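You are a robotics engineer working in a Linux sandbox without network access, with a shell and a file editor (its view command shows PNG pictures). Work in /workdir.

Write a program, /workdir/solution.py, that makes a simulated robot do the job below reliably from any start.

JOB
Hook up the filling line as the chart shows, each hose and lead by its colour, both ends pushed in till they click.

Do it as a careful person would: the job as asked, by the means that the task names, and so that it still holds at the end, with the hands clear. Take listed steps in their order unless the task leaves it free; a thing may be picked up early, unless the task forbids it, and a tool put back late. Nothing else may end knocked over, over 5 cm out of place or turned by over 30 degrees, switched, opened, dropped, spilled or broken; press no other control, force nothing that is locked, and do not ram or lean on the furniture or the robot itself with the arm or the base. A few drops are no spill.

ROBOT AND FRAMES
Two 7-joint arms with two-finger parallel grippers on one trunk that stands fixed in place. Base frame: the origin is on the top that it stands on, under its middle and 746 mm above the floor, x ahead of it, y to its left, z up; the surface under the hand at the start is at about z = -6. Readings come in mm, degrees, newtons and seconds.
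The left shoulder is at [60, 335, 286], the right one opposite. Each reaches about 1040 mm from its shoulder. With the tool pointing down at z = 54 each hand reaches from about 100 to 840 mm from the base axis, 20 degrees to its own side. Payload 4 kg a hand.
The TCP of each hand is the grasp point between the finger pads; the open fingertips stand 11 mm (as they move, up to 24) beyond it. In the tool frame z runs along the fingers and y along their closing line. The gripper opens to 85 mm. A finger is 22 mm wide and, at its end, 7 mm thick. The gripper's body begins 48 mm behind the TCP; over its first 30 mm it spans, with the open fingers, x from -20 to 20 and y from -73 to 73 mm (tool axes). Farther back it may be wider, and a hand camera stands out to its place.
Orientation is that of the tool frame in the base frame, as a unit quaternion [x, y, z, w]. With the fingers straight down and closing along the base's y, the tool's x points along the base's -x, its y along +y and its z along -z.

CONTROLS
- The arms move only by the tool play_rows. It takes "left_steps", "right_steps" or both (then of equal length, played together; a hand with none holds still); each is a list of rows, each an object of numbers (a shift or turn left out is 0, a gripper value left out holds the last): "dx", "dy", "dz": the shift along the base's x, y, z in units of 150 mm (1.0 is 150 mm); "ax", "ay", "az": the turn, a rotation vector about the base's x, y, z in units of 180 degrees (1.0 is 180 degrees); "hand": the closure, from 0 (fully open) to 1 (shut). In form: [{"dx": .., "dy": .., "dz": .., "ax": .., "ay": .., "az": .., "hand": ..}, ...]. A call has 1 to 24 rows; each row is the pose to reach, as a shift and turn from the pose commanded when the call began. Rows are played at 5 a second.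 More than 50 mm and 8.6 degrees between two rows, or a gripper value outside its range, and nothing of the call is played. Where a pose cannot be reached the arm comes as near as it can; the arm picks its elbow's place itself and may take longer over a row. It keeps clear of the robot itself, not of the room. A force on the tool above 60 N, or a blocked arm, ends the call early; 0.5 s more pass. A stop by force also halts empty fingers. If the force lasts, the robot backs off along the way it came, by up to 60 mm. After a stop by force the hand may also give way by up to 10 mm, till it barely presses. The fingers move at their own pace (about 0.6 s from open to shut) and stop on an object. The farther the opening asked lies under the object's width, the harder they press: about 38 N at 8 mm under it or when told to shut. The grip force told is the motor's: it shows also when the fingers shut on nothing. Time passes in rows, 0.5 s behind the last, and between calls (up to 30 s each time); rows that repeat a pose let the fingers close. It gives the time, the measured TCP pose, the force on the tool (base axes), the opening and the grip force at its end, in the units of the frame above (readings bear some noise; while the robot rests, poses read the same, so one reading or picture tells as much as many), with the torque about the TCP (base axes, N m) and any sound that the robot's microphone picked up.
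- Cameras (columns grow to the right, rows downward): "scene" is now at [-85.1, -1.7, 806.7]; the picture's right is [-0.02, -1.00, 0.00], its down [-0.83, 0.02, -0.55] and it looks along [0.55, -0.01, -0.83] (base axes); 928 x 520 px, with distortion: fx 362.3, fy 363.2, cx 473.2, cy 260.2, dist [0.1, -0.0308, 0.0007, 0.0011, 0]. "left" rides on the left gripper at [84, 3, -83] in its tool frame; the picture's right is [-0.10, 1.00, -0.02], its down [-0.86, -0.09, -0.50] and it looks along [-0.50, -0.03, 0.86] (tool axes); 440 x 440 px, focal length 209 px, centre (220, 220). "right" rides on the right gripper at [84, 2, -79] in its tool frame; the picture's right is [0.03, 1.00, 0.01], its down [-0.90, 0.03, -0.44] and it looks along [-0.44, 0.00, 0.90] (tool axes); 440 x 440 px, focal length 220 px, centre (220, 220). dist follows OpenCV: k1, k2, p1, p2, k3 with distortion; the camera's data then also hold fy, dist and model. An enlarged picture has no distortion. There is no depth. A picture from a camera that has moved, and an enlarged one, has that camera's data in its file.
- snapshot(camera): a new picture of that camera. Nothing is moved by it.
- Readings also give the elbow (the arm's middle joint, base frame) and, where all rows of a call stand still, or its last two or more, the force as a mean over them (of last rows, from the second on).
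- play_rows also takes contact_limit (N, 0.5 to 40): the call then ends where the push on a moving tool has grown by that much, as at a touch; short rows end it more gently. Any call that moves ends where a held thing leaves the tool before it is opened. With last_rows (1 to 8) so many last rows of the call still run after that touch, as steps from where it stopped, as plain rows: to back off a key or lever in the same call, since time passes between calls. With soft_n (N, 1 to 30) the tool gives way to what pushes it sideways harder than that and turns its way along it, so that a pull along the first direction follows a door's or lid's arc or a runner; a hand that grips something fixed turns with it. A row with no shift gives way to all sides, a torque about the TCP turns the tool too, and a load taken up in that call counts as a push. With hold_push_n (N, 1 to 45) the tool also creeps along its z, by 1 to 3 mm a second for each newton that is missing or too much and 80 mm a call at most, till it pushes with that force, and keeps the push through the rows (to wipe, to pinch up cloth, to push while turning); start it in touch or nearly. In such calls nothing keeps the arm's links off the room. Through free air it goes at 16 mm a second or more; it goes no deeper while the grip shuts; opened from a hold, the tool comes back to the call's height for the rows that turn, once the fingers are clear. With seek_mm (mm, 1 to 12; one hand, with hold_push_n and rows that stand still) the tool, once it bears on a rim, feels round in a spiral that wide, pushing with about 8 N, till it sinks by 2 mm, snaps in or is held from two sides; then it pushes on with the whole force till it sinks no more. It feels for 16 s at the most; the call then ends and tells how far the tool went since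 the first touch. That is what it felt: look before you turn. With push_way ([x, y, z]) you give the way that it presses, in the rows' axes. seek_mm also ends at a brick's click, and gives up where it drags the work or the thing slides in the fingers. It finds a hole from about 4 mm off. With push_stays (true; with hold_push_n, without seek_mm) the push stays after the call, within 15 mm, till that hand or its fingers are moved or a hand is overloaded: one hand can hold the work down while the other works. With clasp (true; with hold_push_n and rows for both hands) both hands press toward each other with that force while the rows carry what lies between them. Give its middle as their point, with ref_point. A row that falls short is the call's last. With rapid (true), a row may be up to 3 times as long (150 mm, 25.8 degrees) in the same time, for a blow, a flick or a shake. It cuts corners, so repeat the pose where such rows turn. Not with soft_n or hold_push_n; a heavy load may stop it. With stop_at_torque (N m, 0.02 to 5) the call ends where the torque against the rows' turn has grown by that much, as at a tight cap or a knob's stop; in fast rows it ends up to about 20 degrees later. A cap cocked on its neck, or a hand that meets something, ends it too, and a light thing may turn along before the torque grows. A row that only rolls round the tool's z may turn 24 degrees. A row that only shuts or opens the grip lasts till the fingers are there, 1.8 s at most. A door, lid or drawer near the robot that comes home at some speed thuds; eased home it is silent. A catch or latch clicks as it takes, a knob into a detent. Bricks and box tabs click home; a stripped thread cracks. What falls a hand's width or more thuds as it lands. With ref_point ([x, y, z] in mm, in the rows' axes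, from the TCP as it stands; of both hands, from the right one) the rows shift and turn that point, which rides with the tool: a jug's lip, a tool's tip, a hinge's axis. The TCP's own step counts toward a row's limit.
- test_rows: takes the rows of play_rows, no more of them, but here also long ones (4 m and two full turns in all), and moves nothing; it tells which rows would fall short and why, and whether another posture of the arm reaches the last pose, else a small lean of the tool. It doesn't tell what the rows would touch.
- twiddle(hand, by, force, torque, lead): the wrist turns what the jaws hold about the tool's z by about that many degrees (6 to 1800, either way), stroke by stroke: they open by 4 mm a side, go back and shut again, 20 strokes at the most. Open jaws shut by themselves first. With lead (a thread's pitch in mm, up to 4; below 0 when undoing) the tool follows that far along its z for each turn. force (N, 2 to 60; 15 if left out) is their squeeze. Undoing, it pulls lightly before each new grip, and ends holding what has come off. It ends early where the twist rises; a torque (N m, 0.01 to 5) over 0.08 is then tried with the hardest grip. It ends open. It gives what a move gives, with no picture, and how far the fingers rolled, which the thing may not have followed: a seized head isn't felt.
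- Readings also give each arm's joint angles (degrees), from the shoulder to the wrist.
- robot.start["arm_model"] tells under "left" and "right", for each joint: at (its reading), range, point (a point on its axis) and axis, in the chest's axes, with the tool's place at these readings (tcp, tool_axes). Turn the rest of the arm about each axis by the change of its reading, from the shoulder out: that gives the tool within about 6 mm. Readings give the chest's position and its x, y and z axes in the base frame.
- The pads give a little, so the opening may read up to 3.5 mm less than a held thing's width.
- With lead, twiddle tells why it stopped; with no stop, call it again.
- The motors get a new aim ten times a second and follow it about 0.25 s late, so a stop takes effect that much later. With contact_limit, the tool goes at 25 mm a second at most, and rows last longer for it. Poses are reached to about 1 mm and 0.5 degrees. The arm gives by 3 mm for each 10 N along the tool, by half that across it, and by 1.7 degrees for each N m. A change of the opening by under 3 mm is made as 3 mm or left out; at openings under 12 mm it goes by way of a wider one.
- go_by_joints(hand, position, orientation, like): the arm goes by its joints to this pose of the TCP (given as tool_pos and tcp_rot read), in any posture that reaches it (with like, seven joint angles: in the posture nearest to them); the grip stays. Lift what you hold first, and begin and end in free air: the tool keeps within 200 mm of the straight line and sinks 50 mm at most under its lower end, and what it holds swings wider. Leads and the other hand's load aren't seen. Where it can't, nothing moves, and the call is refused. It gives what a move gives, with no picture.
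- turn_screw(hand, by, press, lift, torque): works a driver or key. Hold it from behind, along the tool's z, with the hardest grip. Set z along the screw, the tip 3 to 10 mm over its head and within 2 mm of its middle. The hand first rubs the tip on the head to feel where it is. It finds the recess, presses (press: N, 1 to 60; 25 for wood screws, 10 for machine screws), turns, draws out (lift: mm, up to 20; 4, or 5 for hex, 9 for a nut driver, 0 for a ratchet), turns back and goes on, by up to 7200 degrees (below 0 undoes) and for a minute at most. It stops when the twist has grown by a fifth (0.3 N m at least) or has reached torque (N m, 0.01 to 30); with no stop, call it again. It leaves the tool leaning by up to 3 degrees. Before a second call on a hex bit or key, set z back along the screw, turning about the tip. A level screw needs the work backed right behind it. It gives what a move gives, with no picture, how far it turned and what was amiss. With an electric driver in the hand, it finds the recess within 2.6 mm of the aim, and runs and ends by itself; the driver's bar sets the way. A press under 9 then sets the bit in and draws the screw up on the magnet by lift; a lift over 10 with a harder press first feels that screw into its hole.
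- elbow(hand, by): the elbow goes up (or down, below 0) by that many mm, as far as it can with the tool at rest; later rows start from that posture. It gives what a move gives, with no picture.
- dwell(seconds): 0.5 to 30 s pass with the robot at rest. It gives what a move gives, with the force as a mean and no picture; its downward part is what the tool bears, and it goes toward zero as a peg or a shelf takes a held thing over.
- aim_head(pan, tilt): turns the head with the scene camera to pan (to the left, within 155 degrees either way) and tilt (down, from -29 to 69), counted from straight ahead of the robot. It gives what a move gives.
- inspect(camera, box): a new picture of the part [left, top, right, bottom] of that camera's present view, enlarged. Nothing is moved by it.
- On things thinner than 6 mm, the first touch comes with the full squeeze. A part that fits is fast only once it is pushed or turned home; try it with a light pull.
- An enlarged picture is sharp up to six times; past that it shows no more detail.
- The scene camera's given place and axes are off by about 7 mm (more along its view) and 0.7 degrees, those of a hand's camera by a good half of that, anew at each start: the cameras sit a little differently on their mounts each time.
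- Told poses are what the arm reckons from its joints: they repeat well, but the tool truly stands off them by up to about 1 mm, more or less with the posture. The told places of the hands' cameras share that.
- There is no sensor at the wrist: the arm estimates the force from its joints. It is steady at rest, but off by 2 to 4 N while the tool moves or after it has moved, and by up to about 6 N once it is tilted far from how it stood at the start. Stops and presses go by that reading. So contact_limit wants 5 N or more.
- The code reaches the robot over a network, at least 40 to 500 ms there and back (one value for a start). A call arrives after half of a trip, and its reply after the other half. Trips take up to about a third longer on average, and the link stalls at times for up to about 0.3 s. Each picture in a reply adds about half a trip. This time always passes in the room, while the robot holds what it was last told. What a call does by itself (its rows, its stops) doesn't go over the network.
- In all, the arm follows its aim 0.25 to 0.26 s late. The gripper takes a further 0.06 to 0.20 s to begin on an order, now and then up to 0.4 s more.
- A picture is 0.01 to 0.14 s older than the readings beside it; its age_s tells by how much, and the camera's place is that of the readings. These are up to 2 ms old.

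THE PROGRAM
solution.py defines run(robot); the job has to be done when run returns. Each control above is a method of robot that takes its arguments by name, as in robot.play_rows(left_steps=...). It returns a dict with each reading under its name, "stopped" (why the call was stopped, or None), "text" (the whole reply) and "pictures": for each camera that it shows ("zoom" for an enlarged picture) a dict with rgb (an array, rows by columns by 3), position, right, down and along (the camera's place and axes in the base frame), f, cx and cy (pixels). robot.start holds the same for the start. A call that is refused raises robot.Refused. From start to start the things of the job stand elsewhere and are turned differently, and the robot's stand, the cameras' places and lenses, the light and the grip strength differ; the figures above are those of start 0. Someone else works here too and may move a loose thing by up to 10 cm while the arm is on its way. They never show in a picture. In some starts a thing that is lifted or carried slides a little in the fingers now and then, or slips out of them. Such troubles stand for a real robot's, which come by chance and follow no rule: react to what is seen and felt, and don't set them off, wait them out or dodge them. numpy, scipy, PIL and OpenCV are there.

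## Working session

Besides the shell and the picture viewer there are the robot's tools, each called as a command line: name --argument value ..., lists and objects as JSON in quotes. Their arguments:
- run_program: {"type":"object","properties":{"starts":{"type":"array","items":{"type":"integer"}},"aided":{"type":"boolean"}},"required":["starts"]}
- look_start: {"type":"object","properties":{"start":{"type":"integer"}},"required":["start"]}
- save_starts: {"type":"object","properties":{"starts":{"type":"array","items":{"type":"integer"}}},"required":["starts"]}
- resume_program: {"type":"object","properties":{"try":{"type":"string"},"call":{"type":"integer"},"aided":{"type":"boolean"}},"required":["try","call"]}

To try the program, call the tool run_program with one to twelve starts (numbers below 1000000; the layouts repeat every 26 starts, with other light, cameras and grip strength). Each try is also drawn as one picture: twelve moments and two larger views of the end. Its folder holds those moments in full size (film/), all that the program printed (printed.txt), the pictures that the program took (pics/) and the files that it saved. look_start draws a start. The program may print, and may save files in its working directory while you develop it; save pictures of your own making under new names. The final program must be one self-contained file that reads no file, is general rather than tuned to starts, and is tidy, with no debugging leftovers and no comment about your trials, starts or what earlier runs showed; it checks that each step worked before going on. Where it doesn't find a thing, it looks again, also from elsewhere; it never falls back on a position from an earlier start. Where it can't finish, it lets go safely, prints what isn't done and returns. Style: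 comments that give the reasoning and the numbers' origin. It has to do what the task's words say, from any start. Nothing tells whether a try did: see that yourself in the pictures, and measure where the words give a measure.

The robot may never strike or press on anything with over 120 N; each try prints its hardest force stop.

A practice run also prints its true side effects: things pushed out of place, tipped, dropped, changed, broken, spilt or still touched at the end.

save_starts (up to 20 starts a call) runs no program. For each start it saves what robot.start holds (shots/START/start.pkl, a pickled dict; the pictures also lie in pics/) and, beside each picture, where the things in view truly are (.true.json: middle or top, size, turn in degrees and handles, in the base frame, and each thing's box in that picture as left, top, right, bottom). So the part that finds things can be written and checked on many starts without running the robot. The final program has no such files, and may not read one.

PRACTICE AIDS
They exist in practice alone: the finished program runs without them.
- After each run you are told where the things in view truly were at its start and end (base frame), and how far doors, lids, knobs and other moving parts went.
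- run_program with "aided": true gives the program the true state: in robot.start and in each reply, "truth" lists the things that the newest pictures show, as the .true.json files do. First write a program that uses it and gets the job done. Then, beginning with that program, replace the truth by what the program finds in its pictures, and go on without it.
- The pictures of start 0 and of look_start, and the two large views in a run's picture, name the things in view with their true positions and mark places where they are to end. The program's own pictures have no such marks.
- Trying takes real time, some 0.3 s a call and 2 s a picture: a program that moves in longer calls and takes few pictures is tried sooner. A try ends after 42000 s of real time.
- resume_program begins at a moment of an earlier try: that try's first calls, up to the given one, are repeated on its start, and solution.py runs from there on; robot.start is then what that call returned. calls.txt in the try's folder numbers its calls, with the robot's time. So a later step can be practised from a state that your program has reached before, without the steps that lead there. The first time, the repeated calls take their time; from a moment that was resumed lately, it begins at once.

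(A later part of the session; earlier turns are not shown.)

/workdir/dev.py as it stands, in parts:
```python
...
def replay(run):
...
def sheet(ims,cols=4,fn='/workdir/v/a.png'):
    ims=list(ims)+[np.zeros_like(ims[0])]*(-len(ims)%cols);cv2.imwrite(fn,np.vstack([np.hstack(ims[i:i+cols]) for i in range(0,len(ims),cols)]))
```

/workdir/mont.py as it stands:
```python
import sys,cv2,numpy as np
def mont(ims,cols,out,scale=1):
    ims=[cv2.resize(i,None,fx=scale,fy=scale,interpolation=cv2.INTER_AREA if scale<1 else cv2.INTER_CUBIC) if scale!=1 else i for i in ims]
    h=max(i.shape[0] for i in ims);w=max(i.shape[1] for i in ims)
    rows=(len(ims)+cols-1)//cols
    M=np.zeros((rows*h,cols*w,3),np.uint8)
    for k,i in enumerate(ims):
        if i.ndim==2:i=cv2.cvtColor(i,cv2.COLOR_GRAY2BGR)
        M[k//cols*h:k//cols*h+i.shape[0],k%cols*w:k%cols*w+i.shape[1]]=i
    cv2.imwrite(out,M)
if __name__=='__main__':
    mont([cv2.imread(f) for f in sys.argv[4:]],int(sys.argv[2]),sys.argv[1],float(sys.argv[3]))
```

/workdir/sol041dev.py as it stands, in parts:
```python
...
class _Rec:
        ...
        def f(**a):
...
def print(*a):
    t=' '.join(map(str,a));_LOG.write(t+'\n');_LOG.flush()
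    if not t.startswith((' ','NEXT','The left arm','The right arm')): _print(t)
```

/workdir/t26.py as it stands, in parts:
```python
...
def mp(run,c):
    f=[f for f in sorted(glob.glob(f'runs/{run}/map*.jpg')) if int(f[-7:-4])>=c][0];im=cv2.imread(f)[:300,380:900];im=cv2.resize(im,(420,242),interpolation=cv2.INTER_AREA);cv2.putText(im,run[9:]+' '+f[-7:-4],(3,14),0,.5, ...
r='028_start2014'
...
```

run_program --starts '[6020,6006,5032,5020,3028,3054,6010,6016]'

```text
start 6020: the program ran to its end; ended at 956 s after 590 calls; force stops 0; side effects: none; picture: runs/049_start6020/film.png
truly, at the start (base frame, mm): red hose middle [730.0, -39.0, -4.0]; red coupler middle [849.0, -51.0, -1.0], turned 88.0 degrees; red coupler middle [613.0, -13.0, -1.0], turned -106.0 degrees; yellow hose middle [777.0, 93.0, -4.0]; yellow coupler middle [891.0, 80.0, -1.0], turned -92.0 degrees; yellow coupler middle [667.0, 122.0, -1.0], turned 74.0 degrees; blue hose middle [751.0, 201.0, -5.0]; blue coupler middle [899.0, 127.0, -1.0], turned -142.0 degrees; blue coupler middle [606.0, 148.0, -1.0], turned 137.0 degrees; green hose middle [332.0, 161.0, -5.0]; green coupler middle [482.0, 249.0, -1.0], turned 136.0 degrees; green coupler middle [165.0, 161.0, -1.0], turned -109.0 degrees; white lead middle [284.0, 47.0, -5.0]; white plug middle [466.0, -12.0, -2.0], turned -120.0 degrees; white plug middle [109.0, 11.0, -2.0], turned 127.0 degrees; black lead middle [242.0, -23.0, -6.0]
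truly, at the end (base frame, mm): red hose middle [764.0, -47.0, 31.0]; red coupler middle [822.0, -108.0, 37.0], turned 1.0 degrees; red coupler middle [722.0, -113.0, 37.0], turned -135.0 degrees; yellow hose middle [641.0, -53.0, 32.0]; yellow coupler middle [672.0, -115.0, 37.0], turned -175.0 degrees; yellow coupler middle [602.0, -119.0, 37.0], turned -177.0 degrees; blue hose middle [442.0, -45.0, 28.0]; blue coupler middle [557.0, -121.0, 37.0], turned -177.0 degrees; blue coupler middle [347.0, -132.0, 37.0], turned -178.0 degrees; green hose middle [408.0, -47.0, 24.0]; green coupler middle [512.0, -123.0, 37.0], turned -1.0 degrees; green coupler middle [302.0, -134.0, 37.0], turned 21.0 degrees; white lead middle [337.0, -46.0, 16.0]; white plug middle [462.0, -127.0, 37.0], turned -177.0 degrees; white plug middle [232.0, -137.0, 37.0], turned -179.0 degrees; black lead middle [282.0, -45.0, 15.0]
All twelve ends are home as the chart shows.

start 6006: the program ran to its end; ended at 1192 s after 611 calls; force stops 0; side effects: none; picture: runs/049_start6006/film.png
truly, at the start (base frame, mm): red hose middle [627.0, -101.0, -1.0]; red coupler middle [745.0, -89.0, 2.0], turned 101.0 degrees; red coupler middle [507.0, -100.0, 2.0], turned -93.0 degrees; yellow hose middle [769.0, 14.0, -1.0]; yellow coupler middle [884.0, 20.0, 2.0], turned -85.0 degrees; yellow coupler middle [654.0, 9.0, 2.0], turned 91.0 degrees; blue hose middle [735.0, 45.0, 1.0]; blue coupler middle [903.0, 66.0, 2.0], turned -71.0 degrees; blue coupler middle [574.0, 111.0, 2.0], turned 49.0 degrees; green hose middle [315.0, 116.0, -2.0]; green coupler middle [484.0, 58.0, 2.0], turned -115.0 degrees; green coupler middle [140.0, 158.0, 2.0], turned 77.0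 degrees; white lead middle [387.0, 29.0, -3.0]; white plug middle [567.0, 60.0, 1.0], turned 129.0 degrees; white plug middle [202.0, 3.0, 1.0], turned -66.0 degrees; black lead middle [416.0, -95.0, -3.0]
truly, at the end (base frame, mm): red hose middle [763.0, -57.0, 31.0]; red coupler middle [827.0, -115.0, 40.0], turned -179.0 degrees; red coupler middle [727.0, -120.0, 40.0], turned -177.0 degrees; yellow hose middle [645.0, -61.0, 37.0]; yellow coupler middle [677.0, -123.0, 41.0], turned 91.0 degrees; yellow coupler middle [607.0, -127.0, 40.0], turned 132.0 degrees; blue hose middle [447.0, -55.0, 27.0]; blue coupler middle [562.0, -130.0, 40.0], turned -176.0 degrees; blue coupler middle [353.0, -141.0, 40.0], turned 7.0 degrees; green hose middle [413.0, -56.0, 31.0]; green coupler middle [517.0, -132.0, 40.0], turned -156.0 degrees; green coupler middle [308.0, -144.0, 40.0], turned -173.0 degrees; white lead middle [345.0, -56.0, 18.0]; white plug middle [467.0, -136.0, 40.0], turned 1.0 degrees; white plug middle [238.0, -149.0, 40.0], turned -177.0 degrees; black lead middle [282.0, -59.0, 15.0]
Trying again, since the fingers did not get beside the red plug.
Trying again, since the fingers did not get beside the red plug.
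Trying again, since the red plug has shifted too far in the fingers.
All twelve ends are home as the chart shows.

start 5032: the program ran to its end; ended at 878 s after 526 calls; force stops 0; side effects: none; picture: runs/049_start5032/film.png
truly, at the start (base frame, mm): red hose middle [730.0, -39.0, -4.0]; red coupler middle [849.0, -51.0, -1.0], turned 88.0 degrees; red coupler middle [613.0, -13.0, -1.0], turned -106.0 degrees; yellow hose middle [777.0, 93.0, -4.0]; yellow coupler middle [891.0, 80.0, -1.0], turned -92.0 degrees; yellow coupler middle [667.0, 122.0, -1.0], turned 74.0 degrees; blue hose middle [751.0, 201.0, -5.0]; blue coupler middle [899.0, 127.0, -1.0], turned -142.0 degrees; blue coupler middle [606.0, 148.0, -1.0], turned 137.0 degrees; green hose middle [332.0, 161.0, -5.0]; green coupler middle [482.0, 249.0, -1.0], turned 136.0 degrees; green coupler middle [165.0, 161.0, -1.0], turned -109.0 degrees; white lead middle [284.0, 47.0, -5.0]; white plug middle [466.0, -12.0, -2.0], turned -120.0 degrees; white plug middle [109.0, 11.0, -2.0], turned 127.0 degrees; black lead middle [242.0, -23.0, -6.0]
truly, at the end (base frame, mm): red hose middle [764.0, -47.0, 32.0]; red coupler middle [821.0, -108.0, 37.0], turned 4.0 degrees; red coupler middle [721.0, -113.0, 37.0], turned -27.0 degrees; yellow hose middle [641.0, -53.0, 32.0]; yellow coupler middle [672.0, -116.0, 37.0], turned -176.0 degrees; yellow coupler middle [602.0, -119.0, 37.0], turned 167.0 degrees; blue hose middle [442.0, -44.0, 28.0]; blue coupler middle [557.0, -121.0, 37.0], turned 180.0 degrees; blue coupler middle [347.0, -131.0, 37.0], turned -178.0 degrees; green hose middle [409.0, -47.0, 25.0]; green coupler middle [512.0, -123.0, 37.0],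 turned 0.0 degrees; green coupler middle [302.0, -134.0, 37.0], turned 68.0 degrees; white lead middle [337.0, -47.0, 15.0]; white plug middle [462.0, -127.0, 37.0], turned -177.0 degrees; white plug middle [232.0, -138.0, 37.0], turned -179.0 degrees; black lead middle [282.0, -45.0, 15.0]
All twelve ends are home as the chart shows.

start 5020: the program ran to its end; ended at 866 s after 515 calls; force stops 0; side effects: none; picture: runs/049_start5020/film.png
truly, at the start (base frame, mm): red hose middle [408.0, 151.0, -2.0]; red coupler middle [354.0, 259.0, 2.0], turned 24.0 degrees; red coupler middle [471.0, 50.0, 2.0], turned -145.0 degrees; yellow hose middle [308.0, 244.0, -2.0]; yellow coupler middle [346.0, 351.0, 2.0], turned -17.0 degrees; yellow coupler middle [260.0, 142.0, 2.0], turned 152.0 degrees; blue hose middle [178.0, 256.0, -2.0]; blue coupler middle [265.0, 408.0, 2.0], turned -45.0 degrees; blue coupler middle [176.0, 88.0, 2.0], turned -161.0 degrees; green hose middle [290.0, -337.0, -2.0]; green coupler middle [223.0, -176.0, 2.0], turned -143.0 degrees; green coupler middle [267.0, -501.0, 2.0], turned -31.0 degrees; white lead middle [474.0, -288.0, -4.0]; white plug middle [432.0, -96.0, 1.0], turned 12.0 degrees; white plug middle [517.0, -479.0, 1.0], turned 8.0 degrees; black lead middle [348.0, -182.0, -3.0]
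truly, at the end (base frame, mm): red hose middle [407.0, 214.0, 36.0]; red coupler middle [465.0, 276.0, 40.0], turned -144.0 degrees; red coupler middle [475.0, 177.0, 40.0], turned 92.0 degrees; yellow hose middle [420.0, 95.0, 35.0]; yellow coupler middle [480.0, 127.0, 40.0], turned -83.0 degrees; yellow coupler middle [487.0, 57.0, 40.0], turned -77.0 degrees; blue hose middle [421.0, -106.0, 30.0]; blue coupler middle [492.0, 13.0, 40.0], turned -86.0 degrees; blue coupler middle [513.0, -196.0, 39.0], turned -89.0 degrees; green hose middle [425.0, -139.0, 27.0]; green coupler middle [496.0, -32.0, 39.0], turned 95.0 degrees; green coupler middle [517.0, -241.0, 39.0], turned 97.0 degrees; white lead middle [429.0, -211.0, 18.0]; white plug middle [502.0, -82.0, 40.0], turned -84.0 degrees; white plug middle [525.0, -311.0, 39.0], turned -170.0 degrees; black lead middle [430.0, -261.0, 18.0]
All twelve ends are home as the chart shows.

start 3028: the program ran to its end; ended at 1262 s after 695 calls; force stops 0; side effects: none; picture: runs/049_start3028/film.png
truly, at the start (base frame, mm): red hose middle [382.0, 65.0, -2.0]; red coupler middle [322.0, 167.0, 1.0], turned -149.0 degrees; red coupler middle [418.0, -49.0, 1.0], turned 11.0 degrees; yellow hose middle [347.0, 104.0, 2.0]; yellow coupler middle [356.0, 218.0, 1.0], turned 178.0 degrees; yellow coupler middle [351.0, -11.0, 1.0], turned 1.0 degrees; blue hose middle [178.0, -39.0, -3.0]; blue coupler middle [215.0, 138.0, 1.0], turned -1.0 degrees; blue coupler middle [136.0, -214.0, 1.0], turned 145.0 degrees; green hose middle [303.0, -541.0, -3.0]; green coupler middle [357.0, -370.0, 1.0], turned 172.0 degrees; green coupler middle [214.0, -695.0, 1.0], turned -32.0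 degrees; white lead middle [391.0, -229.0, -4.0]; white plug middle [268.0, -93.0, 0.0], turned -107.0 degrees; white plug middle [429.0, -409.0, 0.0], turned -16.0 degrees; black lead middle [276.0, -298.0, -4.0]
truly, at the end (base frame, mm): red hose middle [415.0, 67.0, 33.0]; red coupler middle [480.0, 123.0, 39.0], turned -92.0 degrees; red coupler middle [478.0, 23.0, 39.0], turned 104.0 degrees; yellow hose middle [425.0, -62.0, 20.0]; yellow coupler middle [478.0, -27.0, 39.0], turned -91.0 degrees; yellow coupler middle [471.0, -26.0, 2.0], turned -88.0 degrees; blue hose middle [392.0, -250.0, 29.0]; blue coupler middle [476.0, -141.0, 39.0], turned 90.0 degrees; blue coupler middle [473.0, -351.0, 39.0], turned 89.0 degrees; green hose middle [393.0, -284.0, 22.0]; green coupler middle [475.0, -187.0, 39.0], turned 61.0 degrees; green coupler middle [471.0, -396.0, 39.0], turned 89.0 degrees; white lead middle [391.0, -336.0, 25.0]; white plug middle [475.0, -237.0, 39.0], turned 89.0 degrees; white plug middle [471.0, -466.0, 39.0], turned 89.0 degrees; black lead middle [380.0, -406.0, 21.0]
Trying again, since the fingers did not get beside the white plug.
Trying again, since the yellow plug is not where it was seen.
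Trying again, since the yellow plug is not where it was seen.
Trying again, since the yellow plug is not where it was seen.
Trying again, since the yellow plug is not where it was seen.
Trying again, since the yellow plug is not where it was seen.
Trying again, since the yellow plug is not where it was seen.
Trying again, since the yellow plug is not where it was seen.
Trying again, since the yellow plug is not where it was seen.
Trying again, since a yellow plug is not to be found.
Trying again, since a yellow plug is not to be found.
Trying again, since a yellow plug is not to be found.
Not done: PUMP IN.

start 3054: the program ran to its end; ended at 1344 s after 736 calls; force stops 0; side effects: none; picture: runs/049_start3054/film.png
truly, at the start (base frame, mm): red hose middle [382.0, 65.0, -2.0]; red coupler middle [322.0, 167.0, 1.0], turned -149.0 degrees; red coupler middle [418.0, -49.0, 1.0], turned 11.0 degrees; yellow hose middle [347.0, 104.0, 2.0]; yellow coupler middle [356.0, 218.0, 1.0], turned 178.0 degrees; yellow coupler middle [351.0, -11.0, 1.0], turned 1.0 degrees; blue hose middle [178.0, -39.0, -3.0]; blue coupler middle [215.0, 138.0, 1.0], turned -1.0 degrees; blue coupler middle [136.0, -214.0, 1.0], turned 145.0 degrees; green hose middle [303.0, -540.0, -3.0]; green coupler middle [357.0, -369.0, 1.0], turned 172.0 degrees; white lead middle [391.0, -229.0, -4.0]; white plug middle [268.0, -93.0, 0.0], turned -107.0 degrees; white plug middle [429.0, -409.0, 0.0], turned -16.0 degrees; black lead middle [276.0, -298.0, -4.0]; black plug middle [377.0, -142.0, 0.0], turned 126.0 degrees
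truly, at the end (base frame, mm): red hose middle [415.0, 67.0, 33.0]; red coupler middle [480.0, 124.0, 39.0], turned -94.0 degrees; red coupler middle [478.0, 24.0, 39.0], turned 100.0 degrees; yellow hose middle [442.0, -66.0, 17.0]; yellow coupler middle [478.0, -26.0, 39.0], turned -91.0 degrees; yellow coupler middle [479.0, -17.0, 1.0], turned 166.0 degrees; blue hose middle [392.0, -250.0, 29.0]; blue coupler middle [476.0, -141.0, 39.0], turned 89.0 degrees; blue coupler middle [473.0, -351.0, 39.0], turned 89.0 degrees; green hose middle [393.0, -285.0, 22.0]; green coupler middle [475.0, -187.0, 39.0], turned 42.0 degrees; green coupler middle [472.0, -396.0, 39.0], turned 31.0 degrees; white lead middle [387.0, -346.0, 24.0]; white plug middle [475.0, -237.0, 39.0], turned 88.0 degrees; white plug middle [469.0, -466.0, 39.0], turned 88.0 degrees; black lead middle [427.0, -407.0, 33.0]
Trying again, since a finger came down on something beside the white cord.
Trying again, since the yellow plug is not where it was seen.
Trying again, since the yellow plug is not where it was seen.
Trying again, since a yellow plug is not to be found.
Trying again, since the yellow plug is not where it was seen.
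Trying again, since the yellow plug is not where it was seen.
Trying again, since a yellow plug is not to be found.
Trying again, since a yellow plug is not to be found.
Not done: PUMP IN.

start 6010: the program ran to its end; ended at 1050 s after 516 calls; force stops 0; side effects: none; picture: runs/049_start6010/film.png
truly, at the start (base frame, mm): red hose middle [728.0, 4.0, -4.0]; red coupler middle [828.0, 69.0, 0.0], turned 123.0 degrees; red coupler middle [632.0, -65.0, 0.0], turned -60.0 degrees; yellow hose middle [822.0, 94.0, -4.0]; yellow coupler middle [937.0, 101.0, 0.0], turned -90.0 degrees; yellow coupler middle [709.0, 74.0, 0.0], turned -71.0 degrees; blue hose middle [755.0, 238.0, -4.0]; blue coupler middle [924.0, 233.0, 0.0], turned -114.0 degrees; blue coupler middle [633.0, 137.0, 0.0], turned 156.0 degrees; green hose middle [170.0, -18.0, -4.0]; green coupler middle [339.0, 40.0, 0.0], turned 102.0 degrees; green coupler middle [6.0, -91.0, 0.0], turned 114.0 degrees; white lead middle [363.0, -25.0, -6.0]; white plug middle [555.0, -24.0, -2.0], turned -97.0 degrees; white plug middle [194.0, -99.0, -2.0], turned 133.0 degrees; black lead middle [278.0, 114.0, -6.0]
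truly, at the end (base frame, mm): red hose middle [768.0, -12.0, 34.0]; red coupler middle [829.0, -69.0, 38.0], turned 6.0 degrees; red coupler middle [730.0, -80.0, 37.0], turned 7.0 degrees; yellow hose middle [637.0, -26.0, 37.0]; yellow coupler middle [680.0, -85.0, 38.0], turned 6.0 degrees; yellow coupler middle [611.0, -93.0, 38.0], turned 6.0 degrees; blue hose middle [447.0, -28.0, 29.0]; blue coupler middle [566.0, -98.0, 38.0], turned -176.0 degrees; blue coupler middle [357.0, -120.0, 37.0], turned -175.0 degrees; green hose middle [414.0, -32.0, 22.0]; green coupler middle [521.0, -102.0, 37.0], turned -166.0 degrees; green coupler middle [312.0, -125.0, 37.0], turned -176.0 degrees; white lead middle [342.0, -36.0, 16.0]; white plug middle [471.0, -109.0, 38.0], turned -174.0 degrees; white plug middle [243.0, -133.0, 37.0], turned -176.0 degrees; black lead middle [293.0, -36.0, 20.0]
Trying again, since the fingers did not get beside the red plug.
All twelve ends are home as the chart shows.

start 6016: the program ran to its end; ended at 1061 s after 571 calls; force stops 0; side effects: none; picture: runs/049_start6016/film.png
truly, at the start (base frame, mm): red hose middle [864.0, -134.0, 0.0]; red coupler middle [979.0, -159.0, 3.0], turned 83.0 degrees; red coupler middle [753.0, -87.0, 3.0], turned -119.0 degrees; yellow hose middle [673.0, 127.0, 0.0]; yellow coupler middle [788.0, 125.0, 3.0], turned 90.0 degrees; yellow coupler middle [558.0, 131.0, 3.0], turned -92.0 degrees; blue hose middle [840.0, 61.0, -1.0]; blue coupler middle [983.0, -41.0, 3.0], turned -139.0 degrees; blue coupler middle [671.0, 91.0, 3.0], turned 96.0 degrees; green hose middle [293.0, 78.0, -1.0]; green coupler middle [460.0, 72.0, 3.0], turned 111.0 degrees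; green coupler middle [178.0, 189.0, 3.0], turned -156.0 degrees; white lead middle [483.0, -63.0, -2.0]; white plug middle [659.0, -100.0, 2.0], turned -134.0 degrees; white plug middle [315.0, -141.0, 2.0], turned 127.0 degrees; black lead middle [361.0, -57.0, -2.0]
truly, at the end (base frame, mm): red hose middle [808.0, -117.0, 34.0]; red coupler middle [862.0, -182.0, 41.0], turned -1.0 degrees; red coupler middle [762.0, -180.0, 41.0], turned 178.0 degrees; yellow hose middle [684.0, -114.0, 36.0]; yellow coupler middle [712.0, -179.0, 41.0], turned -1.0 degrees; yellow coupler middle [642.0, -177.0, 41.0], turned -1.0 degrees; blue hose middle [488.0, -92.0, 28.0]; blue coupler middle [597.0, -176.0, 41.0], turned 180.0 degrees; blue coupler middle [387.0, -172.0, 41.0], turned 171.0 degrees; green hose middle [453.0, -91.0, 32.0]; green coupler middle [552.0, -175.0, 41.0], turned -2.0 degrees; green coupler middle [342.0, -171.0, 41.0], turned -1.0 degrees; white lead middle [383.0, -86.0, 19.0]; white plug middle [502.0, -175.0, 41.0], turned 180.0 degrees; white plug middle [272.0, -170.0, 41.0], turned 176.0 degrees; black lead middle [333.0, -82.0, 20.0]
All twelve ends are home as the chart shows.
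```

```bash
cd /workdir && for r in 049_start3028 049_start3054; do echo $r; grep -E "^NEXT|HOOK|TOW|AGAIN|Trying|STOP" runs/$r/log.txt | cut -c1-190; done
```

```text
049_start3028
NEXT green [(12, [-127.0, -489.0], 'right')] call 48
  HOOK right PUMP B swing -83 at [-126. -480.    8.] h83 lean 10 roll 0 endroll 0 open 28 slide 0 cost 5.4 to [-120. -310.]
NEXT green [(17, [-216.0, -582.0], 'right')] call 84
  HOOK left NOZZLES B swing 104 at [-212. -573.    8.] h-104 lean 20 roll 0 endroll -15 open 28 slide 0 cost 10.8 to [-120. -520.]
NEXT black [(8, [-104.0, -259.0], 'right'), (20, [-227.0, -637.0], 'right')] call 138
  HOOK right PUMP POWER swing -34 at [-101. -256.    7.] h34 lean 10 roll 0 endroll 0 open 26 slide 0 cost 3.7 to [ -70. -405.]
NEXT black [(19, [-231.0, -649.0], 'right')] call 180
  HOOK right BATTERY POWER swing 75 at [-228. -647.    7.] h-75 lean 5 roll -8 endroll -0 open 20 slide 0 cost 15.6 to [ -70. -665.]
NEXT white [(20, [-57.0, -553.0], None), (34, [-230.0, -219.0], 'left')] call 214
  TOW right r 7 at [ -48. -514.    7.] h77 lean 35 roll -10 endroll -10 open 20 slide -8 cost 11.0 to [-206. -517.] []
Trying again, since the fingers did not get beside the white plug.
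  STOP 228 stopped in row 3 (right hand): the force on the tool changed by as much as was asked; the  None
  STOP 229 stopped in row 1 (right hand): the force on the tool changed by as much as was asked; the  None
  STOP 231 stopped in row 2 (right hand): the force on the tool changed by as much as was asked; the  None
  STOP 232 stopped in row 2 (right hand): the force on the tool changed by as much as was asked; the  None
NEXT white [(30, [-57.0, -553.0], None), (33, [-230.0, -219.0], 'left')] call 238
  TOW right r 7 at [ -48. -514.    7.] h76 lean 20 roll -10 endroll -10 open 20 slide -20 cost 11.0 to [-206. -517.] []
  STOP 251 stopped in row 14 (right hand): the force on the tool changed by as much as was asked; the None
  STOP 252 stopped in row 1 (right hand): the force on the tool changed by as much as was asked; the  None
NEXT white [(13, [-193.0, -588.0], 'left'), (8, [-214.0, -225.0], 'left')] call 258
  HOOK left PUMP START swing -146 at [-211. -224.    7.] h146 lean 10 roll 0 endroll 0 open 26 slide 0 cost 3.3 to [-120. -360.]
NEXT white [(8, [-185.0, -649.0], 'right')] call 300
  HOOK right SWITCH START swing 100 at [-184. -642.    7.] h-100 lean 10 roll 0 endroll 0 open 26 slide 0 cost 5.2 to [-120. -590.]
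NEXT blue [(9, [-359.0, -358.0], 'left'), (29, [-278.0, 22.0], 'left')] call 333
  HOOK left NOZZLES A swing 106 at [-352. -354.    8.] h-106 lean 10 roll 0 endroll -15 open 28 slide 0 cost 4.7 to [-120. -475.]
NEXT blue [(5, [-291.0, -263.0], 'left')] call 372
  HOOK left PUMP A swing -126 at [-284. -262.    8.] h126 lean 10 roll 0 endroll 0 open 28 slide 0 cost 2.9 to [-120. -265.]
NEXT red [(33, [-180.0, 49.0], 'left'), (17, [-69.0, -188.0], 'left')] call 409
  HOOK left FILTER IN swing 79 at [ -67. -184.    8.] h-79 lean 10 roll 0 endroll 0 open 28 slide 0 cost 2.7 to [-120. -100.]
NEXT red [(7, [-195.0, 40.0], 'left')] call 443
  HOOK left URN OUT swing -119 at [-190.   40.    8.] h119 lean 10 roll 0 endroll 0 open 22 slide 8 cost 7.0 to [-70.   0.]
NEXT yellow [(31, [-151.0, -137.0], 'right'), (16, [-62.0, 92.0], 'left')] call 478
  HOOK left FILTER OUT swing -84 at [-60.  89.   8.] h84 lean 10 roll 0 endroll 0 open 28 slide 0 cost 2.4 to [-120. -150.]
  STOP 489 None thud
NEXT yellow [(46, [-47.0, -187.0], None)] call 514
Trying again, since the yellow plug is not where it was seen.
NEXT yellow [(52, [-47.0, -185.0], None), (42, [-38.0, -141.0], None)] call 527
Trying again, since the yellow plug is not where it was seen.
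NEXT yellow [(53, [-47.0, -185.0], None), (52, [-38.0, -141.0], None)] call 535
Trying again, since the yellow plug is not where it was seen.
NEXT yellow [(53, [-47.0, -185.0], None)] call 543
Trying again, since the yellow plug is not where it was seen.
NEXT yellow [(39, [-81.0, -226.0], 'left')] call 556
Trying again, since the yellow plug is not where it was seen.
NEXT yellow [(15, [-85.0, -231.0], 'left')] call 575
Trying again, since the yellow plug is not where it was seen.
NEXT yellow [(25, [-85.0, -231.0], 'left')] call 593
Trying again, since the yellow plug is not where it was seen.
NEXT yellow [(50, [-85.0, -231.0], None)] call 611
Trying again, since the yellow plug is not where it was seen.
Trying again, since a yellow plug is not to be found.
Trying again, since a yellow plug is not to be found.
Trying again, since a yellow plug is not to be found.
049_start3054
NEXT green [(11, [-126.0, -489.0], 'right')] call 39
  HOOK right PUMP B swing -83 at [-125. -482.    8.] h83 lean 10 roll 0 endroll 0 open 28 slide 0 cost 5.3 to [-120. -310.]
NEXT green [(11, [-213.0, -587.0], 'left')] call 72
  HOOK left NOZZLES B swing 97 at [-214. -582.    8.] h-97 lean 20 roll 0 endroll -15 open 28 slide 0 cost 7.8 to [-120. -520.]
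  STOP 120 stopped in row 2 (left hand): the force on the tool changed by as much as was asked; the c None
  AGAIN right NOZZLES B at [ -29. -520.   46.] h-0 lean 10 roll 0 endroll 0 open 26 slide 0 cost 4.6 to [ -19. -520.]
NEXT black [(6, [-100.0, -263.0], 'left'), (19, [-228.0, -641.0], 'right')] call 155
  HOOK left PUMP POWER swing -36 at [-100. -258.    7.] h36 lean 10 roll 0 endroll 0 open 26 slide 0 cost 1.7 to [-120. -405.]
NEXT black [(18, [-229.0, -652.0], 'right')] call 194
  HOOK right BATTERY POWER swing 79 at [-228. -652.    7.] h-79 lean 5 roll -8 endroll -0 open 20 slide 0 cost 15.3 to [ -70. -665.]
NEXT white [(21, [-56.0, -553.0], None), (32, [-229.0, -222.0], 'right')] call 228
  TOW right r 7 at [ -46. -513.    7.] h75 lean 35 roll -10 endroll -10 open 20 slide 0 cost 9.9 to [-204. -515.] []
  STOP 239 stopped in row 2 (right hand): the force on the tool changed by as much as was asked; the  None
  STOP 240 stopped in row 1 (right hand): the force on the tool changed by as much as was asked; the  None
Trying again, since a finger came down on something beside the white cord.
NEXT white [(30, [-56.0, -550.0], None), (32, [-229.0, -222.0], 'right')] call 245
  TOW right r 7 at [ -46. -514.    7.] h76 lean 35 roll -10 endroll -10 open 20 slide -14 cost 11.8 to [-186. -441.] []
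  STOP 259 stopped in row 2 (right hand): the force on the tool changed by as much as was asked; the  None
  STOP 261 stopped in row 2 (right hand): the force on the tool changed by as much as was asked; the  None
NEXT white [(20, [-130.0, -547.0], 'right'), (17, [-232.0, -224.0], 'right')] call 267
  HOOK right PUMP START swing -175 at [-234. -214.    7.] h175 lean 10 roll 0 endroll 0 open 26 slide 0 cost 5.0 to [-120. -360.]
NEXT white [(6, [-99.0, -638.0], 'right')] call 303
  HOOK right SWITCH START swing 60 at [ -97. -632.    7.] h-60 lean 10 roll 0 endroll 0 open 26 slide 0 cost 4.7 to [ -70. -590.]
  AGAIN right SWITCH START at [ -29. -590.   46.] h-0 lean 10 roll 0 endroll 0 open 24 slide 0 cost 3.3 to [ -19. -590.]
  AGAIN right SWITCH START at [ -29. -590.   46.] h-0 lean 10 roll 0 endroll 0 open 24 slide 0 cost 3.0 to [ -19. -590.]
  AGAIN right SWITCH START at [ -29. -590.   46.] h-0 lean 10 roll 0 endroll 0 open 24 slide 0 cost 3.0 to [ -19. -590.]
NEXT blue [(9, [-353.0, -360.0], 'left'), (29, [-273.0, 14.0], 'right')] call 434
  HOOK left NOZZLES A swing 106 at [-354. -355.    8.] h-106 lean 10 roll 0 endroll -15 open 28 slide 0 cost 5.3 to [-120. -475.]
NEXT blue [(6, [-286.0, -267.0], 'left')] call 474
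  HOOK left PUMP A swing -125 at [-288. -260.    8.] h125 lean 10 roll 0 endroll 0 open 28 slide 0 cost 3.1 to [-120. -265.]
NEXT red [(32, [-177.0, 43.0], 'left'), (17, [-68.0, -193.0], 'left')] call 515
  HOOK left FILTER IN swing 79 at [ -68. -187.    8.] h-79 lean 10 roll 0 endroll 0 open 28 slide 0 cost 2.7 to [-120. -100.]
NEXT red [(11, [-191.0, 33.0], 'left')] call 550
  HOOK left URN OUT swing -120 at [-193.   41.    8.] h120 lean 10 roll 0 endroll 0 open 22 slide 14 cost 7.5 to [-70.  -0.]
NEXT yellow [(32, [-150.0, -141.0], 'right'), (19, [-55.0, 86.0], 'left')] call 588
  HOOK left FILTER OUT swing -81 at [-56.  91.   8.] h81 lean 10 roll 0 endroll 0 open 28 slide 0 cost 2.3 to [-120. -150.]
NEXT yellow [(26, [-52.0, -233.0], None)] call 624
Trying again, since the yellow plug is not where it was seen.
NEXT yellow [(36, [-52.0, -233.0], None)] call 632
Trying again, since the yellow plug is not where it was seen.
Trying again, since a yellow plug is not to be found.
NEXT yellow [(50, [-47.0, -136.0], None)] call 660
Trying again, since the yellow plug is not where it was seen.
NEXT yellow [(60, [-47.0, -136.0], None)] call 667
Trying again, since the yellow plug is not where it was seen.
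Trying again, since a yellow plug is not to be found.
Trying again, since a yellow plug is not to be found.
```

```bash
cd /workdir && cat src/g_cords.py; sed -n 145,162p src/k_job.py
```

```text
# ------------------------------------------------------------------- finding cords and plugs

# A plug's frame: origin in the middle of its body's front, x along its nose or pin. Its parts, as
# measured in pictures: the radii of body, pin and cord, and the lengths of pin and cord.
Shape = namedtuple("Shape", "body pin cord nose reach")
SHAPES = {"red": Shape(8, 4, 3.5, 12, 195), "yellow": Shape(8, 4, 3.5, 12, 190),
          "blue": Shape(8, 4, 3.5, 12, 310), "green": Shape(8, 4, 3.5, 12, 310),
          "white": Shape(7, 1.75, 2, 14, 340), "black": Shape(7, 2.75, 2, 9.5, 340)}
BODY, TAIL = 29.0, 36.0  # from the body's front to its back, and to where the cord begins
KNEE = np.array([-TAIL - 20, 0, 0])  # a cord runs straight for about 20 mm before it bends

# path: its cord in steps of 5 mm; under: for each colour that lies over it, how far along it first does
Sighting = namedtuple("Sighting", "colour pose score path under")


class BenchMap:
    """Views laid flat on the bench in front of the devices, with each colour's share in each cell."""

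    CELL, FAR, LEFT, RIGHT = 1.25, -540.0, 320.0, -980.0

    def __init__(self, rig, views, slack=2.0, hung=(), snags=()):
        """The views share one camera place, which may be off by slack. hung: the colours that hang
        from a socket; snags: (place, opening) where the fingers came down in vain."""
        line = self.line = rig.line
        self.eye, self.hung, self.snags = views[0].pose.pos, hung, snags
        eye = line.into(self.eye)
        x, y = np.meshgrid(np.arange(self.FAR, 10, self.CELL), np.arange(self.RIGHT, self.LEFT, self.CELL), indexing="ij")
        grid = np.stack([x, y, np.full_like(x, 7.0)], -1)
        coarse = grid[::2, ::2]
        screened = np.min([rig.room_distance(line.out(coarse + (eye - coarse) * (z - 7) / (eye[2] - 7)))
                           for z in (0, 7, SOCKET_HEIGHT, 78)], 0) < slack
        on_bench = cv2.resize(screened.astype(np.uint8), x.shape[::-1]) == 0
        self.shown, self.ratio, shine = np.zeros(x.shape, bool), np.ones(grid.shape, np.float32), np.zeros(x.shape)
        for view in views:
            rgb, shown = view.sample(line.out(grid))
            shown &= on_bench
            if shown.any():
                bare = self._bare(rgb, shown)[shown]
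                self.ratio[shown], shine[shown] = rgb[shown] / bare, ramp(bare.mean(-1), 135, 185)
                self.shown |= shown
        # White is up to twice as bright as a dull bench, but only 1.2 times as bright as one that shines.
        self.share = {name: share.astype(np.float32) for name, share in tints(self.ratio, 0.25 - 0.14 * shine).items()}
        self.cords = {name: ndimage.binary_opening(share > 0.7, np.ones((2, 2))) for name, share in self.share.items()}
        # Within 7 mm of a cord its shadow is as dark as the black lead; only the lead runs on from there.
        shaded = ndimage.distance_transform_edt(~np.any([self.cords[name] for name in COLOURS[:5]], 0)) < 7 / self.CELL
        self.cords["black"] = ndimage.binary_dilation(self.cords["black"] & ~shaded, iterations=7, mask=self.cords["black"])

    @staticmethod
    def _bare(rgb, shown):
        """The bare bench's colour at each cell, with its soft shadows: a median over 55 mm."""
        nearest = ndimage.distance_transform_edt(~shown[::3, ::3], return_distances=False, return_indices=True)
        # What isn't shown is filled by mirroring, so that a cord along its rim doesn't spread.
        mirrored = np.clip(2 * nearest - np.indices(nearest.shape[1:]), 0, np.array(nearest.shape[1:])[:, None, None] - 1)
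        small = rgb[::3, ::3][tuple(nearest)][tuple(mirrored)]
        bare = cv2.medianBlur(small.astype(np.uint8), 15).astype(np.float32)
        return np.maximum(cv2.resize(cv2.blur(bare, (5, 5)), rgb.shape[1::-1]), 8.0)

    def _at(self, layer, xy, outside=0.0):
        cells = (np.asarray(xy)[..., :2] - (self.FAR, self.RIGHT)) / self.CELL
        return ndimage.map_coordinates(layer, np.moveaxis(cells, -1, 0), output=float, order=1, cval=outside)

    def others(self, colour):
        return np.max([share for name, share in self.share.items() if name != colour], axis=0)

    def shows(self, points):
        return (self._at(self.shown, self.line.into(points)) > 0.9).all()

    def clutter(self, colour, pose, back, front, near, far):
        """The area (mm2) that cords cover in two strips, one on each side of a plug's x. The plug's
        own colour counts only behind its body. A cord that hangs may be at any height."""
        across = np.arange(near, far)
        spots = lattice(np.eye(3)[:2], np.arange(back, front), np.r_[across, -across])
        points, area = pose.out(spots), 0.0
        sight = (self.eye - points) / (self.eye - points)[:, 2:]
        for name, cord in self.cords.items():
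            heights = (0, 12, 24) if name in self.hung and name != colour else [0]
            cover = np.max([self._at(cord, self.line.into(points + height * sight)) for height in heights], 0)
            area += (cover * (name != colour or spots[:, 0] < -TAIL)).sum()
        return area

    def plugs(self, colour, least=0.45):
        """The plugs of that colour down to the least score, the surest (1) first. A plug is a patch
        of the body's size that has its cord behind it and nothing of its colour beside or ahead of it."""
        shape = SHAPES[colour]
        gloss = cv2.getStructuringElement(cv2.MORPH_ELLIPSE, (7, 7))  # a bright streak runs along the body
        bridged = cv2.morphologyEx(self.cords[colour].astype(np.float32), cv2.MORPH_CLOSE, gloss, iterations=3)
        covered = bridged * cv2.dilate(self.others(colour), np.ones((3, 3)))  # another cord may hang across it
        share = cv2.morphologyEx(np.maximum(self.share[colour], covered), cv2.MORPH_CLOSE, gloss)
        thick = cv2.blur(share, (9, 9))
        cells = np.argwhere((thick > least + 0.1) & (thick > cv2.dilate(thick, np.ones((9, 9))) - 0.15))
        if not len(cells):
            return []
        middles = cells[::len(cells) // 4000 + 1] * self.CELL + (self.FAR, self.RIGHT)
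        headings = np.arange(0, 360, 6.0)

        def probe(layer, along, across, outside=0.0):
            spots = np.stack(np.meshgrid(along, across, indexing="ij"), -1) @ spin("z", -headings)[:, None, :2, :2]
            return self._at(layer, middles[:, None, None, None] + spots, outside)

        cord = np.maximum(cv2.dilate(share, np.ones((7, 7))), 0.4 * ~self.shown)
        sides = np.array([-1, 1])
        flanks = (0.55 if colour == "white" else 0.65) * shape.body  # in shade, white is as grey as the bench
        score = (probe(share, np.linspace(-11, 13, 7), flanks * sides).min(-1).mean(-1)
                 - 0.6 * probe(share, (-12, -4, 4, 12), (shape.body + 4) * sides).mean((-1, -2))
                 - 0.3 * probe(share, (-22, -26), 7 * sides).mean((-1, -2))
                 - 0.6 * probe(share, (18, 22, 26, 32), (-4, 0, 4)).max(-1).mean(-1)
                 - 0.4 * (1 - probe(cord, (-30, -37, -44), [0], 0.4).mean((-1, -2))))
        found = []
        while score.max() > least and len(found) < 4:
            k, h = np.unravel_index(score.argmax(), score.shape)
            local = Pose.aimed([*middles[k], shape.body], headings[h]) @ Pose([BODY / 2, 0, 0])
            path, under, firm = self._trace(colour, local)
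            if firm:
                found.append(Sighting(colour, self.line @ local, score[k, h], self.line.out(path), under))
            score[length(middles - middles[k]) < 15] = 0
        return found

    def _trace(self, colour, plug):
        """Follow the cord from a plug by a beam search. Gives its path, the colours that lie over
        it, and whether it begins as a cord should."""
        step, share, shape = 5.0, self.share[colour], SHAPES[colour]
        unseen = np.maximum(self.others(colour), ~self.shown)  # there it may run on, at a small loss
        gain = cv2.blur(np.maximum(cv2.dilate(share, np.ones((2, 2))), 0.45 * unseen), (2, 2), anchor=(0, 0)) - 0.5
        paths, headings, totals = plug.out([[[-TAIL, 0, 0]]])[..., :2], np.array([plug.heading + 180]), np.zeros((1, 1))
        bends = np.arange(-36, 37, 9.0)
        for _ in range(int(shape.reach / step) - 3):
            heading = (headings[:, None] + bends).ravel()
            came = np.repeat(np.arange(len(paths)), len(bends))
            point = paths[came, -1] + step * spin("z", heading)[:, :2, 0]
            total = totals[came, -1] + self._at(gain, point, -0.05) - np.tile((bends / 60) ** 2, len(paths))
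            order = np.argsort(-total)
            _, unlike = np.unique(np.round(np.c_[point / 2, heading / 15])[order], axis=0, return_index=True)
            keep = order[np.sort(unlike)[:60]]
            paths, headings = np.concatenate([paths[came[keep]], point[keep, None]], 1), heading[keep]
            totals = np.c_[totals[came[keep]], total[keep]]
        path = paths[0, :max(totals[0].argmax(), 1) + 1]
        fine = np.concatenate([np.linspace(a, b, 5, endpoint=False) for a, b in zip(path, path[1:])])
        broken = self._at(cv2.dilate(share, np.ones((2, 2))), fine) < 0.6
        broken[:6] = False  # the ferrule
        covered = {name: broken & (self._at(self.share[name], fine) > 0.5) for name in COLOURS if name != colour}
        under = {name: int(places.argmax()) for name, places in covered.items() if places.any()}
        return np.c_[path, np.full(len(path), shape.cord)], under, totals[0, 12] > -0.7


        return k, (0 if k == self.wiring[seen.colour][0] else 360) - heading

    def in_bow(self, colour, point):
        """Whether that cord, once hooked up, hangs over or round this point."""
        x, y, _ = self.rig.line.into(point)
        left, right = (SOCKETS[k].y for k in self.wiring[colour])
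        return x > -BOW and right - 30 < y < left + 30

    def fences_in(self, colour, seen):
        """Whether that cord's bow parts a plug from its socket, so that the two cords would link."""
        return self.in_bow(colour, seen.pose.pos) and not self.in_bow(colour, self.survey.socket(self.destination(seen)[0]).pos)

    def traps(self, seen):
        """The hooked-up cords from under which a plug should be drawn first. That is tried twice."""
        return [colour for colour in seen.under if self.attempts[seen.colour] < 2
                and not self.open_sockets(colour) and self.fences_in(colour, seen)]

    def next_colour(self):
```

```bash
cd /workdir && rm -f v/a.png && ls runs/049_start3028/map* | xargs -n1 basename | tr '\n' ' '; ls runs/049_start3054/map* | xargs -n1 basename | tr '\n' ' '; python3 - <<'E'
from dev import *
for run in ('049_start3028','049_start3054'):
    rig,out,view=replay(run);print([(o[0],o[1][0]) for o in out if o[0]>(470 if '28' in run else 580)])
def crop(run,n):
    im=cv2.imread(f'runs/{run}/map{n}.jpg');im=im[:300,100:540];im=cv2.resize(im,(440,300));c=np.zeros((440,440,3),np.uint8);c[:300]=im;cv2.putText(c,f'{run} map{n}',(3,330),0,0.5,(255,255,255));return c
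import glob
ims=[]
for run,lo,hi in (('049_start3028',478,530),('049_start3054',588,635)):
    ms=[int(f[-7:-4]) for f in sorted(glob.glob(f'runs/{run}/map*'))];ms=[m for m in ms if lo<=m<=hi][:4]
    ims+=[crop(run,m) for m in ms]
sheet(ims,4)
E
```

```text
map048.jpg map052.jpg map084.jpg map088.jpg map138.jpg map142.jpg map171.jpg map185.jpg map214.jpg map217.jpg map238.jpg map241.jpg map258.jpg map266.jpg map300.jpg map303.jpg map333.jpg map336.jpg map372.jpg map375.jpg map409.jpg map413.jpg map443.jpg map446.jpg map478.jpg map481.jpg map514.jpg map517.jpg map519.jpg map522.jpg map527.jpg map530.jpg map535.jpg map538.jpg map543.jpg map546.jpg map548.jpg map553.jpg map560.jpg map563.jpg map565.jpg map570.jpg map577.jpg map580.jpg map583.jpg map588.jpg map595.jpg map598.jpg map601.jpg map606.jpg map613.jpg map618.jpg map634.jpg map650.jpg map039.jpg map042.jpg map072.jpg map080.jpg map155.jpg map158.jpg map189.jpg map198.jpg map228.jpg map231.jpg map245.jpg map248.jpg map267.jpg map271.jpg map303.jpg map308.jpg map434.jpg map438.jpg map474.jpg map483.jpg map515.jpg map519.jpg map550.jpg map553.jpg map588.jpg map591.jpg map624.jpg map627.jpg map632.jpg map635.jpg map640.jpg map655.jpg map662.jpg map667.jpg map670.jpg map675.jpg map692.jpg [(473, 'l'), (477, 's'), (478, 's'), (481, 'l'), (482, 'l'), (486, 'l'), (491, 'l'), (509, 'l'), (513, 's'), (514, 's'), (517, 'l'), (519, 'l'), (520, 'l'), (522, 'l'), (523, 'l'), (526, 's'), (527, 's'), (530, 'l'), (531, 'l'), (534, 's'), (535, 's'), (538, 'l'), (539, 'l'), (542, 's'), (543, 's'), (546, 'l'), (548, 'l'), (549, 'l'), (552, 's'), (553, 's'), (556, 'l'), (560, 'l'), (563, 'l'), (565, 'l'), (566, 'l'), (569, 's'), (570, 's'), (573, 'l'), (575, 'l'), (577, 'l'), (578, 'l'), (580, 'l'), (581, 'l'), (583, 'l'), (584, 'l'),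 (587, 's'), (588, 's'), (591, 'l'), (593, 'l'), (595, 'l'), (596, 'l'), (598, 'l'), (599, 'l'), (601, 'l'), (602, 'l'), (605, 's'), (606, 's'), (609, 'l'), (611, 'l'), (613, 'l'), (614, 'l'), (617, 's'), (618, 's'), (621, 'l'), (623, 'l'), (625, 'l'), (627, 'l'), (630, 'l'), (633, 's'), (634, 's'), (637, 'l'), (639, 'l'), (641, 'l'), (643, 'l'), (646, 'l'), (649, 's'), (650, 's'), (653, 'l'), (655, 'l'), (657, 'l'), (659, 'l'), (662, 'l'), (664, 'l'), (667, 'l'), (669, 'l'), (672, 'l'), (673, 'l'), (675, 'l'), (677, 'l'), (679, 'l'), (681, 'l'), (683, 'l'), (685, 'l'), (690, 'r'), (692, 'r'), (695, 's')]
[(583, 'l'), (587, 's'), (588, 's'), (591, 'l'), (592, 'l'), (596, 'l'), (601, 'l'), (619, 'l'), (623, 's'), (624, 's'), (627, 'l'), (628, 'l'), (631, 's'), (632, 's'), (635, 'l'), (636, 'l'), (639, 's'), (640, 's'), (643, 'l'), (645, 'l'), (647, 'l'), (649, 'l'), (652, 'l'), (654, 's'), (655, 's'), (658, 'l'), (660, 'l'), (662, 'l'), (663, 'l'), (666, 's'), (667, 's'), (670, 'l'), (671, 'l'), (674, 's'), (675, 's'), (678, 'l'), (680, 'l'), (682, 'l'), (685, 'l'), (688, 'l'), (691, 's'), (692, 's'), (695, 'l'), (697, 'l'), (699, 'l'), (702, 'l'), (705, 'l'), (707, 'l'), (709, 'l'), (711, 'l'), (713, 'l'), (714, 'l'), (716, 'l'), (718, 'l'), (720, 'l'), (722, 'l'), (724, 'l'), (729, 'r'), (731, 'r'), (733, 'r'), (736, 's')]
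```

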